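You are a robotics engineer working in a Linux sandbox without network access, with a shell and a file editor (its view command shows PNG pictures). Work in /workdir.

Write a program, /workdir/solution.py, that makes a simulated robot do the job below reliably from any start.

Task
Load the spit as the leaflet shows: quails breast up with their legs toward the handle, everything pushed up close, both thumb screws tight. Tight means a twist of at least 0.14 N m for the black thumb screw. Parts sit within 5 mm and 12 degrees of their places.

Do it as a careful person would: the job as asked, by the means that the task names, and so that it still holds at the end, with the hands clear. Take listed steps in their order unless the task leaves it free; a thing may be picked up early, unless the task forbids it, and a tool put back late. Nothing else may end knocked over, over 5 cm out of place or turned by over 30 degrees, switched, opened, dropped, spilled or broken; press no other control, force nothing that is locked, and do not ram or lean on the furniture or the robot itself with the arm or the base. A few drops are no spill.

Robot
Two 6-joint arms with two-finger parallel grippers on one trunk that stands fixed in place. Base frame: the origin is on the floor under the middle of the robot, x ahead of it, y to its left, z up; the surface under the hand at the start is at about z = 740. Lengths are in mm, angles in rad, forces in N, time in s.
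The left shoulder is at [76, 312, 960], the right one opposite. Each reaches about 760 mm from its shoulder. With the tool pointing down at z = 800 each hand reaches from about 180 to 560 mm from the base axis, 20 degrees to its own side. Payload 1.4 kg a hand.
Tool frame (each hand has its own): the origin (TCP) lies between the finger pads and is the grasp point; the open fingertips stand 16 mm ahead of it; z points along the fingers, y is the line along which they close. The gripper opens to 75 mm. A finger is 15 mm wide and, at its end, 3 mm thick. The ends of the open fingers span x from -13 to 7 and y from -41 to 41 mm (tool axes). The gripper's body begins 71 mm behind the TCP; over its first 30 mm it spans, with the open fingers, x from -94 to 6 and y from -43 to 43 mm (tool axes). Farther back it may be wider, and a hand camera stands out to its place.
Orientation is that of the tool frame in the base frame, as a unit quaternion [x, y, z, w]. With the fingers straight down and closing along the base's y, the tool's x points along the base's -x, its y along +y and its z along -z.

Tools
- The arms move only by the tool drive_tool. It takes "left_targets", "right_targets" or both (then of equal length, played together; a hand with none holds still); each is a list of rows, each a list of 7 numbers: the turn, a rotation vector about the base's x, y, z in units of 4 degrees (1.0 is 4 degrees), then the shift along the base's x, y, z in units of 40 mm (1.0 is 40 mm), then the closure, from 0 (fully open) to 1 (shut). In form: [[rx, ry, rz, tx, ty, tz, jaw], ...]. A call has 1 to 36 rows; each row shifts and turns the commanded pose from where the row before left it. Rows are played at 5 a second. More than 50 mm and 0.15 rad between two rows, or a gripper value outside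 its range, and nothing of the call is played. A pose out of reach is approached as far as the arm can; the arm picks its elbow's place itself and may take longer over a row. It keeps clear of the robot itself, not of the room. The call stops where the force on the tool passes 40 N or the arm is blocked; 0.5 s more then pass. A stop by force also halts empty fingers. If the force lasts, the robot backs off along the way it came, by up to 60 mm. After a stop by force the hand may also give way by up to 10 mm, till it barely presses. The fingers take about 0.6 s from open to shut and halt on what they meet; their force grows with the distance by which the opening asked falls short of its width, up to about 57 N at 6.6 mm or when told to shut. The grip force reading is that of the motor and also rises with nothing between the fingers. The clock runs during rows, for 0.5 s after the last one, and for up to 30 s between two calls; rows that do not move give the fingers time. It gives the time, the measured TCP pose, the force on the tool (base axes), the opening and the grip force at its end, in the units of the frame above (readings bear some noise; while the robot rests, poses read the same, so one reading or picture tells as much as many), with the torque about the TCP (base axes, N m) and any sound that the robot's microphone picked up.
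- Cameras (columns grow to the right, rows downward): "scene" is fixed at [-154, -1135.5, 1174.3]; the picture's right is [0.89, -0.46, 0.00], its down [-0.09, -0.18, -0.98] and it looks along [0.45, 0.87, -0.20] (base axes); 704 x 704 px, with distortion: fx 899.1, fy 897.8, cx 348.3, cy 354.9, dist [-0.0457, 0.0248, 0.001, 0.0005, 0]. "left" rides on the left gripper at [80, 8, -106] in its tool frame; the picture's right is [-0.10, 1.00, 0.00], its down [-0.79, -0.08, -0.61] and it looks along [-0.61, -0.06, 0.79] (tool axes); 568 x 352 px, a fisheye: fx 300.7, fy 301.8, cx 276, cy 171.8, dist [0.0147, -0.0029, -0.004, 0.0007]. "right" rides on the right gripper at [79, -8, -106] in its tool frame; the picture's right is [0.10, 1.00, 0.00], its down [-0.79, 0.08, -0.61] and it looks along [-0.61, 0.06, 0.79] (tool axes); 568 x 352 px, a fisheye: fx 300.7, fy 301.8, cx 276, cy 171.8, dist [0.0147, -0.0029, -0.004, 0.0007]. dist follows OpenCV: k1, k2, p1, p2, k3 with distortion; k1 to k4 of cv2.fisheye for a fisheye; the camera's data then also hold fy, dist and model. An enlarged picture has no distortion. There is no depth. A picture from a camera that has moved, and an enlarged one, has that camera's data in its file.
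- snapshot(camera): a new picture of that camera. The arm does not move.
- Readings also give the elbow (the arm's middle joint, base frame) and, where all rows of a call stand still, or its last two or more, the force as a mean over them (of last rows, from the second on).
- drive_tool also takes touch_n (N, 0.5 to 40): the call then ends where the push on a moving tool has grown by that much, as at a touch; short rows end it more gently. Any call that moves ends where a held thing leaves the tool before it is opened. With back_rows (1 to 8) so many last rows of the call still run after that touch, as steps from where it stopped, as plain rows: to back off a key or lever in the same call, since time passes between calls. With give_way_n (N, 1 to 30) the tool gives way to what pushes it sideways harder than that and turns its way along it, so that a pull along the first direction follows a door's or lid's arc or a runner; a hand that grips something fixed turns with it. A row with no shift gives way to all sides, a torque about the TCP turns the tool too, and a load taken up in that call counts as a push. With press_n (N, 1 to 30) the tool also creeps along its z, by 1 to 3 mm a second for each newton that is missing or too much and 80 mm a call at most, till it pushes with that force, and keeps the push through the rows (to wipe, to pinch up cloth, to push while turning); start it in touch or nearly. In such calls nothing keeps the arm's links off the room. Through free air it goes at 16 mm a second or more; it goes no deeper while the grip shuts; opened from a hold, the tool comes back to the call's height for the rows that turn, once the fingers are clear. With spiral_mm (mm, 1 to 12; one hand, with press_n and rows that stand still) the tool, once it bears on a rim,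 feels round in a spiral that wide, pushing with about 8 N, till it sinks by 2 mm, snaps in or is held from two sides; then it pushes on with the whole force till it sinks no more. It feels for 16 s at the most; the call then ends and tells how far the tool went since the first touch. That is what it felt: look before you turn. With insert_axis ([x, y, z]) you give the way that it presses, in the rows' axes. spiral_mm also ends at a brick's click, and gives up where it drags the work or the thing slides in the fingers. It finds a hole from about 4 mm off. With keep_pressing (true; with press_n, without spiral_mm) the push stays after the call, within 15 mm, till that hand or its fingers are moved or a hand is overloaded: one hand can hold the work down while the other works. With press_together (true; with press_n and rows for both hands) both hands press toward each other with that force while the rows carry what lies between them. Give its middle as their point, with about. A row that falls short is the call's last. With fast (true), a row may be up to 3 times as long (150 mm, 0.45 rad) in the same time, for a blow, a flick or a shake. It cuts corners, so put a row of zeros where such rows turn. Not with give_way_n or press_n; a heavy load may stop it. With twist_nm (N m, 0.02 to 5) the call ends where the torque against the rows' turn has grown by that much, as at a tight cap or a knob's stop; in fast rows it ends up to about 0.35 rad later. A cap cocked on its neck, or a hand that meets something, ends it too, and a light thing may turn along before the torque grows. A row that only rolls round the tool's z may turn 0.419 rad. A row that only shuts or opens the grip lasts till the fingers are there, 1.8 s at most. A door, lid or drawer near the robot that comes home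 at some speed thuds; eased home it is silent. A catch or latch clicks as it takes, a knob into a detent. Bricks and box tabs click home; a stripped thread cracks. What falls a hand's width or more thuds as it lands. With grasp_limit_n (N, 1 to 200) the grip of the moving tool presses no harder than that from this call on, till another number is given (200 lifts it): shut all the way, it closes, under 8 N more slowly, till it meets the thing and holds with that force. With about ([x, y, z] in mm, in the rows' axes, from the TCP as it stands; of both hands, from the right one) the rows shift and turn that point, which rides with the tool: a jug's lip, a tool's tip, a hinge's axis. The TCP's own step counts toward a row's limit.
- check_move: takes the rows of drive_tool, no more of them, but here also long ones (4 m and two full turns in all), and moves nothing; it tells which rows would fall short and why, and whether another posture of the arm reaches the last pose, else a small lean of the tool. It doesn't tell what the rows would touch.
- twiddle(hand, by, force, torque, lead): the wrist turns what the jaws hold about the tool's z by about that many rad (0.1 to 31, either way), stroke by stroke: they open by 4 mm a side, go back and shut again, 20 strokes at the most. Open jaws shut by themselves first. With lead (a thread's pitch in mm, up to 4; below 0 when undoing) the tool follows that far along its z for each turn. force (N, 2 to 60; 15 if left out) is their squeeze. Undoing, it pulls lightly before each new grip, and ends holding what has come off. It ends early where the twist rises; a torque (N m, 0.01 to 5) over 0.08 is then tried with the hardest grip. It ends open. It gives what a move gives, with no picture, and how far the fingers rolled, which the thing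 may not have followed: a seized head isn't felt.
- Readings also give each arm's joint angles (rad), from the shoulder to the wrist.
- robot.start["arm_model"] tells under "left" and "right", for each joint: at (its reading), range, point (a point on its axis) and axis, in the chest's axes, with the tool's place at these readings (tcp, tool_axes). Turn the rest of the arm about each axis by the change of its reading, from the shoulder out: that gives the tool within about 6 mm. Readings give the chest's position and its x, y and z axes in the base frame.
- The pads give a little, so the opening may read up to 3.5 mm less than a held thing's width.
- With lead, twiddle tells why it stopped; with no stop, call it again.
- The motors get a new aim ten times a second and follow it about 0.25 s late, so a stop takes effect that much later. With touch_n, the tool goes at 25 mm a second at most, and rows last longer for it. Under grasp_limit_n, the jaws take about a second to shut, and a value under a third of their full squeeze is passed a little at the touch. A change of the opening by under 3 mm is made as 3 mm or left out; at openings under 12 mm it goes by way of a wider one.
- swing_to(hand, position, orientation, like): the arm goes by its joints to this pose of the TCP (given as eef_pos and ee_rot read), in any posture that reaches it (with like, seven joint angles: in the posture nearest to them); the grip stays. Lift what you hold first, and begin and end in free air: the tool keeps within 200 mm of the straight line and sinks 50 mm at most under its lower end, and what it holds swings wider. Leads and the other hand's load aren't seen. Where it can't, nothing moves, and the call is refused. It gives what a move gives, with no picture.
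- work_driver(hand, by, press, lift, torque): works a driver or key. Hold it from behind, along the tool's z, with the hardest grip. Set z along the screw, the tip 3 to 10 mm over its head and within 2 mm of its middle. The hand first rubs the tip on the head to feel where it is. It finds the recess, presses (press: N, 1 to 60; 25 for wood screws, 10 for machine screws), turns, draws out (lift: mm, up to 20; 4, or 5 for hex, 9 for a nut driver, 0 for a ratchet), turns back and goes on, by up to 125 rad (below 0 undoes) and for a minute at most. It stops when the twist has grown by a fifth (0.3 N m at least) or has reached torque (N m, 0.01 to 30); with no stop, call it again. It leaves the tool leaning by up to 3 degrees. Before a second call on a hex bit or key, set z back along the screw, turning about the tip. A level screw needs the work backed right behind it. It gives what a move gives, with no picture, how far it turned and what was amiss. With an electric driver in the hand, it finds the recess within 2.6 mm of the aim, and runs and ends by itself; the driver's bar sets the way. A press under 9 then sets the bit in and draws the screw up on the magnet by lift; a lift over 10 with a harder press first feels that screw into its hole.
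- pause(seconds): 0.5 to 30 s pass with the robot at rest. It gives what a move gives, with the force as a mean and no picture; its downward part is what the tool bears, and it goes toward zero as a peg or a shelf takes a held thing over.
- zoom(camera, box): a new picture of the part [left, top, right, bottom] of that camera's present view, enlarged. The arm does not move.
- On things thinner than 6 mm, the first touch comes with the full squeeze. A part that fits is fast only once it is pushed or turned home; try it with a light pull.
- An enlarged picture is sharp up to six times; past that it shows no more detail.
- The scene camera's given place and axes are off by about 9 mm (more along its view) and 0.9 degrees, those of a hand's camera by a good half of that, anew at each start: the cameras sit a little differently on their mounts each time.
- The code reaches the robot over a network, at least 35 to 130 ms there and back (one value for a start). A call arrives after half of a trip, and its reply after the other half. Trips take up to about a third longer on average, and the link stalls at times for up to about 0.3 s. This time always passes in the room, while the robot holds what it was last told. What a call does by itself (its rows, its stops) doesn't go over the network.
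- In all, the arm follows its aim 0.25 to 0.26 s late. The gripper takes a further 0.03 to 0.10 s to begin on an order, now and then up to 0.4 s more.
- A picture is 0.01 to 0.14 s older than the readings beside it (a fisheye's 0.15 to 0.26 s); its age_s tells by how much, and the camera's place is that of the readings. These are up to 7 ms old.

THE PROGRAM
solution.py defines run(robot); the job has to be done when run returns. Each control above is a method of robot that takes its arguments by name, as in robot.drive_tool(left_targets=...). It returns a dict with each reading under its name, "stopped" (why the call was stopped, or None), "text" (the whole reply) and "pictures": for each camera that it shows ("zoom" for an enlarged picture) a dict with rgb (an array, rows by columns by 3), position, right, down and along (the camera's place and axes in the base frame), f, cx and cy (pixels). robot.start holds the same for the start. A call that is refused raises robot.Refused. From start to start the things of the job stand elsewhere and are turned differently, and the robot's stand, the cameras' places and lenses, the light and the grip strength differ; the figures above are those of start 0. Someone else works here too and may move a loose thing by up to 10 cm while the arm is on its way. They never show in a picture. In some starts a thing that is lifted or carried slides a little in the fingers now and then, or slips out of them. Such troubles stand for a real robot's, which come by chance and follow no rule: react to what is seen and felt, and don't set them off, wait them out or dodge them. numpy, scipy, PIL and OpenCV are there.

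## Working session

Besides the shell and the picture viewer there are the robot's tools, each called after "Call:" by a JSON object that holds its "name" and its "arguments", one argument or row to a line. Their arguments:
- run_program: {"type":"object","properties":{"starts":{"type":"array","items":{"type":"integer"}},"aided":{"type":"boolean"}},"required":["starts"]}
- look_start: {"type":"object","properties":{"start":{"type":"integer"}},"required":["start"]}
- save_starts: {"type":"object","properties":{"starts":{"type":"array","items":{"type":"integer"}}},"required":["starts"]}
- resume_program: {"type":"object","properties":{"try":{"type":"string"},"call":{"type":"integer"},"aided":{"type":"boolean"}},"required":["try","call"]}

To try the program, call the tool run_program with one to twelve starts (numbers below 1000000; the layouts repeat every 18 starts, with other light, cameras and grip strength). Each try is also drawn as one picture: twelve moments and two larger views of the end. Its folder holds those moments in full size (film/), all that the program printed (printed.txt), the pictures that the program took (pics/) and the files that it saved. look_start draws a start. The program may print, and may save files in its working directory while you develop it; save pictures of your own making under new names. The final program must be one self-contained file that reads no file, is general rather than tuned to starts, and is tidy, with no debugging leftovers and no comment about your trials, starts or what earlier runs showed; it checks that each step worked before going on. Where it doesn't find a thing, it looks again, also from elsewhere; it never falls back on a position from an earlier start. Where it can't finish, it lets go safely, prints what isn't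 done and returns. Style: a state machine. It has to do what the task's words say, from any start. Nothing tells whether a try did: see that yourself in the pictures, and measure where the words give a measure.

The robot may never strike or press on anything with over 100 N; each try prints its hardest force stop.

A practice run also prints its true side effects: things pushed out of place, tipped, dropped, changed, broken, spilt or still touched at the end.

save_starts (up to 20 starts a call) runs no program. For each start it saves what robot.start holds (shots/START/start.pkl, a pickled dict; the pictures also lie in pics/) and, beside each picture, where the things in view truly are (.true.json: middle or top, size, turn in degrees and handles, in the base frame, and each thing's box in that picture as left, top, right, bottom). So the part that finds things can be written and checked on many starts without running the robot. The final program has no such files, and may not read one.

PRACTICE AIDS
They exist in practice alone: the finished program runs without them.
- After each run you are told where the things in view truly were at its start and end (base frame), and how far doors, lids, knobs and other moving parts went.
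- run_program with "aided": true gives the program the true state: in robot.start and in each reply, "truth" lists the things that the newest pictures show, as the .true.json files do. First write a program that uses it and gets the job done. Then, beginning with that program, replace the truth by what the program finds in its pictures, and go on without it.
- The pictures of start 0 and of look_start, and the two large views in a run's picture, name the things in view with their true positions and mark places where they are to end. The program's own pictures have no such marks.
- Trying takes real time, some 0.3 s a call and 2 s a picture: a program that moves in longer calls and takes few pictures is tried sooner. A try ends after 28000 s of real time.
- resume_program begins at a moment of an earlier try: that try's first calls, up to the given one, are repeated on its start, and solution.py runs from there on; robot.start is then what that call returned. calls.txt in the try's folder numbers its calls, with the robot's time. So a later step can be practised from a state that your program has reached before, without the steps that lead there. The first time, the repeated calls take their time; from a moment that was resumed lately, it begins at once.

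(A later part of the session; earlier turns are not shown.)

Call:
{"name": "run_program", "arguments": {
  "starts": [3,5,6,8,10,11,14,16,18,27],
  "aided": true
}}

```text
start 3: the program ran to its end; ended at 3584 s after 2124 calls; force stops 0; side effects: none; picture: runs/047_start3/film.png
truly, at the start (base frame, mm): brass spit bearing middle [445.0, 154.0, 755.0], turned 109.0 degrees; end fork middle [468.0, 7.0, 756.0], turned -106.0 degrees; raw quail middle [370.0, -136.0, 771.0], turned -90.0 degrees; double fork middle [380.0, 59.0, 751.0], turned 134.0 degrees; raw quail middle [361.0, -262.0, 771.0], turned -99.0 degrees; double fork middle [638.0, 38.0, 751.0], turned -69.0 degrees; raw quail middle [353.0, -387.0, 771.0], turned -91.0 degrees; end fork middle [576.0, 204.0, 756.0], turned 67.0 degrees; wooden spit handle middle [637.0, -360.0, 753.0], turned 170.0 degrees; black thumb screw middle [617.0, 354.0, 753.0], turned -176.0 degrees; black thumb screw middle [499.0, 168.0, 753.0], turned 163.0 degrees; thumb screw holder middle [340.0, 315.0, 749.0], turned -90.0 degrees; steel quail tray middle [361.0, -261.0, 747.0], turned -94.0 degrees
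truly, at the end (base frame, mm): brass spit bearing middle [540.0, 228.0, 819.0], turned 89.0 degrees; end fork middle [540.0, -110.0, 824.0], turned 89.0 degrees; raw quail middle [541.0, -70.0, 824.0], turned -91.0 degrees; double fork middle [540.0, 92.0, 819.0], turned 90.0 degrees; raw quail middle [541.0, 38.0, 824.0], turned -91.0 degrees; double fork middle [541.0, -16.0, 819.0], turned -91.0 degrees; raw quail middle [540.0, 146.0, 824.0], turned -90.0 degrees; end fork middle [540.0, 187.0, 824.0], turned -90.0 degrees; wooden spit handle middle [540.0, -190.0, 819.0], turned -90.0 degrees; black thumb screw middle [617.0, 354.0, 753.0], turned -176.0 degrees; black thumb screw middle [540.0, 204.0, 854.0], turned 64.0 degrees; steel quail tray middle [361.0, -261.0, 747.0], turned -94.0 degrees; leaflet middle [803.0, -85.0, 873.0], turned -94.0 degrees
Trouble in state clear: the fingers did not get hold of the double fork
Trouble in state mount: the bearing has slipped out of the right hand
Trouble in state fetch: the fingers do not touch the bearing
Trouble in state fetch: the fingers do not touch the bearing
Trouble in state fetch: the fingers do not touch the bearing
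Trouble in state fetch: the fingers do not touch the bearing
Trouble in state fetch: the fingers do not touch the bearing
Trouble in state fetch: the fingers do not touch the bearing
Trouble in state set_screw: the end fork's boss is not seen
Trouble in state turn_screw: the fingers do not get round the knob
Trouble in state turn_screw: the fingers do not get round the knob
Trouble in state turn_screw: the fingers do not get round the knob
Trouble in state turn_screw: the fingers do not get round the knob
cut off
loaded 9 screws 0

start 5: the program ran to its end; ended at 2753 s after 1545 calls; force stops 0; side effects: none; picture: runs/047_start5/film.png
truly, at the start (base frame, mm): brass spit bearing middle [366.0, 430.0, 755.0], turned 179.0 degrees; end fork middle [300.0, 4.0, 756.0], turned -139.0 degrees; raw quail middle [346.0, -128.0, 771.0], turned -87.0 degrees; double fork middle [552.0, -114.0, 751.0], turned 11.0 degrees; raw quail middle [343.0, -254.0, 771.0], turned -96.0 degrees; double fork middle [489.0, 119.0, 751.0], turned 148.0 degrees; raw quail middle [341.0, -380.0, 771.0], turned -88.0 degrees; end fork middle [461.0, 215.0, 756.0], turned -9.0 degrees; wooden spit handle middle [491.0, -357.0, 753.0], turned 171.0 degrees; black thumb screw middle [651.0, 148.0, 753.0], turned 60.0 degrees; black thumb screw middle [322.0, 116.0, 752.0], turned 60.0 degrees; steel quail tray middle [343.0, -253.0, 747.0], turned -91.0 degrees; thumb screw holder middle [340.0, 315.0, 749.0], turned -90.0 degrees
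truly, at the end (base frame, mm): brass spit bearing middle [541.0, 228.0, 819.0], turned -90.0 degrees; end fork middle [539.0, 187.0, 824.0], turned -93.0 degrees; raw quail middle [541.0, -70.0, 824.0], turned -88.0 degrees; double fork middle [540.0, 92.0, 819.0], turned 90.0 degrees; raw quail middle [542.0, 38.0, 824.0], turned -90.0 degrees; double fork middle [540.0, -16.0, 819.0], turned 90.0 degrees; raw quail middle [539.0, 146.0, 824.0], turned -90.0 degrees; end fork middle [541.0, -112.0, 824.0], turned 87.0 degrees; wooden spit handle middle [539.0, -193.0, 819.0], turned -92.0 degrees; black thumb screw middle [540.0, 204.0, 852.0], turned 143.0 degrees; black thumb screw middle [540.0, -130.0, 852.0], turned -129.0 degrees; thumb screw holder middle [340.0, 315.0, 749.0], turned -90.0 degrees; steel quail tray middle [343.0, -253.0, 747.0], turned -91.0 degrees
Trouble in state inspect: the double fork is not seen on the rod
loaded 9 screws 2

start 6: the program ran to its end; ended at 1380 s after 821 calls; force stops 0; side effects: none; picture: runs/047_start6/film.png
truly, at the start (base frame, mm): brass spit bearing middle [408.0, 223.0, 755.0], turned 90.0 degrees; end fork middle [564.0, 405.0, 756.0], turned 86.0 degrees; raw quail middle [299.0, -89.0, 771.0], turned -83.0 degrees; double fork middle [468.0, -19.0, 751.0], turned -84.0 degrees; raw quail middle [305.0, -215.0, 771.0], turned -92.0 degrees; double fork middle [321.0, 102.0, 751.0], turned 150.0 degrees; raw quail middle [313.0, -340.0, 771.0], turned -84.0 degrees; end fork middle [330.0, 250.0, 756.0], turned 172.0 degrees; wooden spit handle middle [430.0, -166.0, 753.0], turned 81.0 degrees; black thumb screw middle [466.0, 73.0, 749.0], turned -4.0 degrees; black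 thumb screw middle [391.0, 414.0, 753.0], turned -47.0 degrees; steel quail tray middle [306.0, -214.0, 747.0], turned -87.0 degrees; thumb screw holder middle [290.0, 365.0, 749.0], turned -90.0 degrees; leaflet middle [663.0, -35.0, 873.0], turned -102.0 degrees
truly, at the end (base frame, mm): brass spit bearing middle [491.0, 278.0, 819.0], turned -90.0 degrees; end fork middle [564.0, 405.0, 756.0], turned 86.0 degrees; raw quail middle [299.0, -89.0, 771.0], turned -83.0 degrees; double fork middle [468.0, -19.0, 751.0], turned -84.0 degrees; raw quail middle [305.0, -215.0, 771.0], turned -92.0 degrees; double fork middle [321.0, 102.0, 751.0], turned 150.0 degrees; raw quail middle [499.0, -56.0, 822.0], turned -87.0 degrees; end fork middle [491.0, 237.0, 824.0], turned -90.0 degrees; wooden spit handle middle [430.0, -166.0, 753.0], turned 81.0 degrees; black thumb screw middle [465.0, 55.0, 749.0], turned -92.0 degrees; black thumb screw middle [391.0, 414.0, 753.0], turned -47.0 degrees; thumb screw holder middle [290.0, 365.0, 749.0], turned -90.0 degrees; steel quail tray middle [306.0, -214.0, 747.0], turned -87.0 degrees
Trouble in state gauge: the rod is not seen clearly
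Trouble in state gauge: the rod is not seen clearly
Giving up: too many tries to take the part along the rod
Not done: quail, double fork, quail, double fork, quail, end fork, handle, thumb screw, thumb screw
loaded 2 screws 0

start 8: the program ran to its end; ended at 4329 s after 2346 calls; force stops 1, the hardest at 53 N; side effects: none; picture: runs/047_start8/film.png
truly, at the start (base frame, mm): brass spit bearing middle [452.0, 221.0, 755.0], turned -68.0 degrees; end fork middle [330.0, 175.0, 756.0], turned -19.0 degrees; raw quail middle [350.0, -38.0, 771.0], turned -81.0 degrees; double fork middle [463.0, 439.0, 751.0], turned -178.0 degrees; raw quail middle [359.0, -164.0, 771.0], turned -90.0 degrees; double fork middle [534.0, 233.0, 751.0], turned -103.0 degrees; raw quail middle [369.0, -289.0, 771.0], turned -82.0 degrees; end fork middle [464.0, 106.0, 756.0], turned -149.0 degrees; wooden spit handle middle [518.0, -45.0, 753.0], turned 45.0 degrees; black thumb screw middle [392.0, 358.0, 753.0], turned -89.0 degrees; black thumb screw middle [425.0, 310.0, 753.0], turned 173.0 degrees; steel quail tray middle [359.0, -163.0, 747.0], turned -85.0 degrees; thumb screw holder middle [340.0, 415.0, 749.0], turned -90.0 degrees
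truly, at the end (base frame, mm): brass spit bearing middle [541.0, 328.0, 819.0], turned 90.0 degrees; raw quail middle [541.0, 30.0, 824.0], turned -89.0 degrees; double fork middle [540.0, 84.0, 819.0], turned 90.0 degrees; raw quail middle [542.0, 138.0, 824.0], turned -90.0 degrees; raw quail middle [539.0, 246.0, 824.0], turned -90.0 degrees; end fork middle [541.0, -22.0, 824.0], turned 87.0 degrees; wooden spit handle middle [539.0, -101.0, 819.0], turned -92.0 degrees; black thumb screw middle [540.0, -39.0, 852.0], turned 111.0 degrees; black thumb screw middle [540.0, 304.0, 852.0], turned -102.0 degrees; leaflet middle [730.0, 11.0, 873.0], turned -78.0 degrees; steel quail tray middle [359.0, -163.0, 747.0], turned -85.0 degrees; thumb screw holder middle [340.0, 415.0, 749.0], turned -90.0 degrees
Trouble in state turn_screw: the screw does not stand in its boss
cut off
loaded 9 screws 1

start 10: the program ran to its end; ended at 1528 s after 876 calls; force stops 0; side effects: none; picture: runs/047_start10/film.png
truly, at the start (base frame, mm): brass spit bearing middle [330.0, 211.0, 755.0], turned 144.0 degrees; end fork middle [598.0, 135.0, 756.0], turned -168.0 degrees; raw quail middle [384.0, -134.0, 771.0], turned -88.0 degrees; double fork middle [636.0, 327.0, 751.0], turned -69.0 degrees; raw quail middle [380.0, -260.0, 771.0], turned -97.0 degrees; double fork middle [592.0, -192.0, 751.0], turned -60.0 degrees; raw quail middle [376.0, -386.0, 771.0], turned -89.0 degrees; end fork middle [437.0, 176.0, 756.0], turned 129.0 degrees; wooden spit handle middle [476.0, 68.0, 753.0], turned 89.0 degrees; black thumb screw middle [580.0, 213.0, 753.0], turned 116.0 degrees; black thumb screw middle [368.0, 100.0, 749.0], turned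 -112.0 degrees; thumb screw holder middle [340.0, 315.0, 749.0], turned -90.0 degrees; steel quail tray middle [380.0, -259.0, 747.0], turned -92.0 degrees
truly, at the end (base frame, mm): brass spit bearing middle [540.0, 228.0, 819.0], turned 90.0 degrees; end fork middle [541.0, 187.0, 824.0], turned -90.0 degrees; raw quail middle [384.0, -134.0, 771.0], turned -88.0 degrees; double fork middle [636.0, 327.0, 751.0], turned -69.0 degrees; raw quail middle [380.0, -260.0, 771.0], turned -97.0 degrees; double fork middle [592.0, -192.0, 751.0], turned -60.0 degrees; raw quail middle [545.0, -65.0, 824.0], turned -79.0 degrees; end fork middle [437.0, 176.0, 756.0], turned 129.0 degrees; wooden spit handle middle [476.0, 68.0, 753.0], turned 89.0 degrees; black thumb screw middle [368.0, 100.0, 749.0], turned -112.0 degrees; thumb screw holder middle [340.0, 315.0, 749.0], turned -90.0 degrees; steel quail tray middle [380.0, -259.0, 747.0], turned -92.0 degrees
Trouble in state clear: no clear way for the left arm
Trouble in state clear: the screw is not where it was
Giving up: too many tries to take the part along the rod
Not done: quail, double fork, quail, double fork, quail, end fork, handle, thumb screw, thumb screw
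loaded 2 screws 0

start 11: the program ran to its end; ended at 1888 s after 1088 calls; force stops 0; side effects: none; picture: runs/047_start11/film.png
truly, at the start (base frame, mm): brass spit bearing middle [441.0, 413.0, 755.0], turned -8.0 degrees; end fork middle [434.0, 40.0, 756.0], turned -154.0 degrees; raw quail middle [383.0, -126.0, 771.0], turned -83.0 degrees; double fork middle [631.0, 108.0, 751.0], turned -79.0 degrees; raw quail middle [388.0, -252.0, 771.0], turned -92.0 degrees; double fork middle [552.0, 243.0, 751.0], turned -135.0 degrees; raw quail middle [395.0, -378.0, 771.0], turned -84.0 degrees; end fork middle [617.0, 490.0, 756.0], turned -10.0 degrees; wooden spit handle middle [499.0, -347.0, 753.0], turned 94.0 degrees; black thumb screw middle [408.0, 179.0, 749.0], turned 35.0 degrees; black thumb screw middle [338.0, 79.0, 753.0], turned 39.0 degrees; thumb screw holder middle [340.0, 365.0, 749.0], turned -90.0 degrees; steel quail tray middle [389.0, -251.0, 747.0], turned -87.0 degrees
truly, at the end (base frame, mm): brass spit bearing middle [541.0, 278.0, 819.0], turned -90.0 degrees; end fork middle [541.0, 237.0, 824.0], turned -90.0 degrees; raw quail middle [383.0, -126.0, 771.0], turned -83.0 degrees; double fork middle [402.0, 116.0, 751.0], turned 177.0 degrees; raw quail middle [548.0, -74.0, 822.0], turned -86.0 degrees; double fork middle [401.0, 9.0, 751.0], turned -179.0 degrees; raw quail middle [395.0, -378.0, 771.0], turned -84.0 degrees; end fork middle [644.0, 480.0, 756.0], turned -24.0 degrees; wooden spit handle middle [499.0, -347.0, 753.0], turned 94.0 degrees; black thumb screw middle [408.0, 179.0, 749.0], turned 35.0 degrees; black thumb screw middle [338.0, 79.0, 753.0], turned 39.0 degrees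; thumb screw holder middle [340.0, 365.0, 749.0], turned -90.0 degrees; steel quail tray middle [389.0, -251.0, 747.0], turned -87.0 degrees
Trouble in state fetch: the end fork has slipped out of the left hand
Trouble in state change_hands: the fingers do not get round the quail
Giving up: too many tries to take the part along the rod
Not done: quail, double fork, quail, double fork, quail, end fork, handle, thumb screw, thumb screw
loaded 2 screws 0

start 14: the program ran to its end; ended at 837 s after 479 calls; force stops 0; side effects: none; picture: runs/047_start14/film.png
truly, at the start (base frame, mm): brass spit bearing middle [490.0, 141.0, 755.0], turned 12.0 degrees; end fork middle [505.0, 480.0, 756.0], turned 143.0 degrees; raw quail middle [418.0, -193.0, 771.0], turned -68.0 degrees; double fork middle [400.0, 87.0, 751.0], turned -53.0 degrees; raw quail middle [455.0, -313.0, 771.0], turned -77.0 degrees; double fork middle [635.0, 104.0, 751.0], turned -159.0 degrees; raw quail middle [494.0, -433.0, 771.0], turned -69.0 degrees; end fork middle [623.0, 27.0, 756.0], turned 118.0 degrees; wooden spit handle middle [696.0, -381.0, 753.0], turned 57.0 degrees; black thumb screw middle [384.0, 417.0, 753.0], turned -171.0 degrees; black thumb screw middle [498.0, 193.0, 753.0], turned 154.0 degrees; thumb screw holder middle [390.0, 315.0, 749.0], turned -90.0 degrees; steel quail tray middle [455.0, -312.0, 747.0], turned -72.0 degrees
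truly, at the end (base frame, mm): brass spit bearing middle [590.0, 228.0, 819.0], turned -90.0 degrees; end fork middle [591.0, 187.0, 824.0], turned -90.0 degrees; raw quail middle [584.0, -111.0, 823.0], turned -88.0 degrees; double fork middle [400.0, 87.0, 751.0], turned -53.0 degrees; raw quail middle [455.0, -313.0, 771.0], turned -77.0 degrees; double fork middle [635.0, 104.0, 751.0], turned -159.0 degrees; raw quail middle [494.0, -433.0, 771.0], turned -69.0 degrees; end fork middle [623.0, 27.0, 756.0], turned 118.0 degrees; wooden spit handle middle [696.0, -381.0, 753.0], turned 57.0 degrees; black thumb screw middle [384.0, 417.0, 753.0], turned -171.0 degrees; black thumb screw middle [498.0, 193.0, 753.0], turned 154.0 degrees; thumb screw holder middle [390.0, 315.0, 749.0], turned -90.0 degrees; steel quail tray middle [455.0, -312.0, 747.0], turned -72.0 degrees
Trouble in state fetch: the end fork has slipped out of the left hand
Trouble in state advance: a straight move leaves the reach of the left arm
Trouble in state recover: a straight move leaves the reach of the left arm
Trouble in state recover: a straight move leaves the reach of the left arm
Trouble in state recover: a straight move leaves the reach of the left arm
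Trouble in state recover: a straight move leaves the reach of the left arm
Trouble in state recover: a straight move leaves the reach of the left arm
Trouble in state recover: a straight move leaves the reach of the left arm
Trouble in state recover: a straight move leaves the reach of the left arm
Trouble in state recover: a straight move leaves the reach of the left arm
Giving up: too many tries to recover
Not done: quail, double fork, quail, double fork, quail, end fork, handle, thumb screw, thumb screw
loaded 2 screws 0

start 16: the program ran to its end; ended at 2983 s after 1636 calls; force stops 0; side effects: none; picture: runs/047_start16/film.png
truly, at the start (base frame, mm): brass spit bearing middle [425.0, 405.0, 755.0], turned 41.0 degrees; end fork middle [335.0, 478.0, 756.0], turned 148.0 degrees; raw quail middle [461.0, -32.0, 771.0], turned -86.0 degrees; double fork middle [581.0, 174.0, 751.0], turned 112.0 degrees; raw quail middle [460.0, -158.0, 771.0], turned -95.0 degrees; double fork middle [585.0, -15.0, 751.0], turned 107.0 degrees; raw quail middle [460.0, -284.0, 771.0], turned -87.0 degrees; end fork middle [470.0, 462.0, 756.0], turned 164.0 degrees; wooden spit handle middle [553.0, -439.0, 753.0], turned 81.0 degrees; black thumb screw middle [516.0, 394.0, 762.0], turned 68.0 degrees; black thumb screw middle [419.0, 152.0, 753.0], turned 85.0 degrees; thumb screw holder middle [340.0, 365.0, 749.0], turned -90.0 degrees
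truly, at the end (base frame, mm): brass spit bearing middle [541.0, 278.0, 819.0], turned 90.0 degrees; end fork middle [541.0, -62.0, 824.0], turned 86.0 degrees; raw quail middle [541.0, -20.0, 824.0], turned -89.0 degrees; double fork middle [540.0, 34.0, 819.0], turned 90.0 degrees; raw quail middle [540.0, 88.0, 824.0], turned -90.0 degrees; double fork middle [540.0, 142.0, 819.0], turned 90.0 degrees; raw quail middle [539.0, 196.0, 824.0], turned -90.0 degrees; end fork middle [539.0, 237.0, 824.0], turned -93.0 degrees; wooden spit handle middle [540.0, -141.0, 819.0], turned -90.0 degrees; black thumb screw middle [540.0, 254.0, 852.0], turned 86.0 degrees; black thumb screw middle [540.0, -79.0, 852.0], turned 62.0 degrees; thumb screw holder middle [340.0, 365.0, 749.0], turned -90.0 degrees
Trouble in state inspect: the fingers do not get round the quail
loaded 9 screws 2

start 18: the program ran to its end; ended at 1424 s after 828 calls; force stops 0; side effects: none; picture: runs/047_start18/film.png
truly, at the start (base frame, mm): brass spit bearing middle [511.0, 169.0, 755.0], turned 16.0 degrees; end fork middle [451.0, 513.0, 756.0], turned 167.0 degrees; raw quail middle [371.0, 22.0, 771.0], turned -87.0 degrees; double fork middle [498.0, 107.0, 751.0], turned -167.0 degrees; raw quail middle [367.0, -104.0, 771.0], turned -96.0 degrees; double fork middle [611.0, 239.0, 751.0], turned 86.0 degrees; raw quail middle [365.0, -230.0, 771.0], turned -88.0 degrees; end fork middle [319.0, 260.0, 756.0], turned 17.0 degrees; wooden spit handle middle [510.0, -325.0, 753.0], turned 177.0 degrees; black thumb screw middle [380.0, 168.0, 753.0], turned 109.0 degrees; black thumb screw middle [410.0, 574.0, 753.0], turned 107.0 degrees; steel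 quail tray middle [367.0, -103.0, 747.0], turned -91.0 degrees; thumb screw holder middle [340.0, 415.0, 749.0], turned -90.0 degrees
truly, at the end (base frame, mm): brass spit bearing middle [540.0, 328.0, 819.0], turned 90.0 degrees; end fork middle [451.0, 513.0, 756.0], turned 167.0 degrees; raw quail middle [371.0, 22.0, 771.0], turned -87.0 degrees; double fork middle [474.0, -168.0, 751.0], turned -94.0 degrees; raw quail middle [534.0, -17.0, 823.0], turned -89.0 degrees; double fork middle [472.0, -60.0, 751.0], turned 91.0 degrees; raw quail middle [365.0, -230.0, 771.0], turned -88.0 degrees; end fork middle [541.0, 287.0, 824.0], turned -90.0 degrees; wooden spit handle middle [510.0, -325.0, 753.0], turned 177.0 degrees; black thumb screw middle [380.0, 168.0, 753.0], turned 109.0 degrees; black thumb screw middle [410.0, 574.0, 753.0], turned 107.0 degrees; thumb screw holder middle [340.0, 415.0, 749.0], turned -90.0 degrees
Giving up: too many tries to take the part along the rod
Not done: quail, double fork, quail, double fork, quail, end fork, handle, thumb screw, thumb screw
loaded 2 screws 0

start 27: the program ran to its end; ended at 3302 s after 2050 calls; force stops 0; side effects: none; picture: runs/047_start27/film.png
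truly, at the start (base frame, mm): brass spit bearing middle [363.0, 66.0, 755.0], turned 87.0 degrees; end fork middle [503.0, -184.0, 756.0], turned -62.0 degrees; raw quail middle [363.0, -244.0, 771.0], turned -87.0 degrees; double fork middle [493.0, 97.0, 751.0], turned -68.0 degrees; raw quail middle [360.0, -370.0, 771.0], turned -96.0 degrees; double fork middle [583.0, 13.0, 751.0], turned -133.0 degrees; raw quail middle [358.0, -496.0, 771.0], turned -88.0 degrees; end fork middle [415.0, -23.0, 756.0], turned -160.0 degrees; wooden spit handle middle [626.0, -556.0, 753.0], turned 158.0 degrees; black thumb screw middle [427.0, 239.0, 749.0], turned -107.0 degrees; black thumb screw middle [499.0, 191.0, 762.0], turned -64.0 degrees; thumb screw holder middle [340.0, 215.0, 749.0], turned -90.0 degrees; steel quail tray middle [361.0, -369.0, 747.0], turned -91.0 degrees
truly, at the end (base frame, mm): brass spit bearing middle [540.0, 128.0, 819.0], turned 90.0 degrees; end fork middle [540.0, -210.0, 824.0], turned 89.0 degrees; raw quail middle [540.0, -61.0, 824.0], turned -91.0 degrees; double fork middle [540.0, -115.0, 819.0], turned -91.0 degrees; raw quail middle [540.0, -169.0, 824.0], turned -91.0 degrees; double fork middle [541.0, -7.0, 819.0], turned 89.0 degrees; raw quail middle [541.0, 47.0, 824.0], turned -91.0 degrees; end fork middle [540.0, 88.0, 824.0], turned -90.0 degrees; wooden spit handle middle [408.0, -100.0, 753.0], turned -119.0 degrees; black thumb screw middle [427.0, 239.0, 749.0], turned -107.0 degrees; black thumb screw middle [381.0, 6.0, 752.0], turned -79.0 degrees; steel quail tray middle [361.0, -369.0, 747.0], turned -91.0 degrees; thumb screw holder middle [340.0, 215.0, 749.0], turned -90.0 degrees
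Trouble in state clear: the double fork is not where it was put
Trouble in state clear: the fingers did not get hold of the double fork
Trouble in state mount: the handle does not go onto the rod
Trouble in state mount: the handle does not go onto the rod
Trouble in state mount: the handle does not go onto the rod
Trouble in state mount: the handle does not go onto the rod
Trouble in state mount: the handle does not go onto the rod
Trouble in state mount: the handle does not go onto the rod
Trouble in state mount: the handle does not go onto the rod
Trouble in state mount: the handle does not go onto the rod
Trouble in state mount: the handle does not go onto the rod
Giving up: too many tries to recover
Not done: handle, thumb screw, thumb screw
loaded 8 screws 0
```

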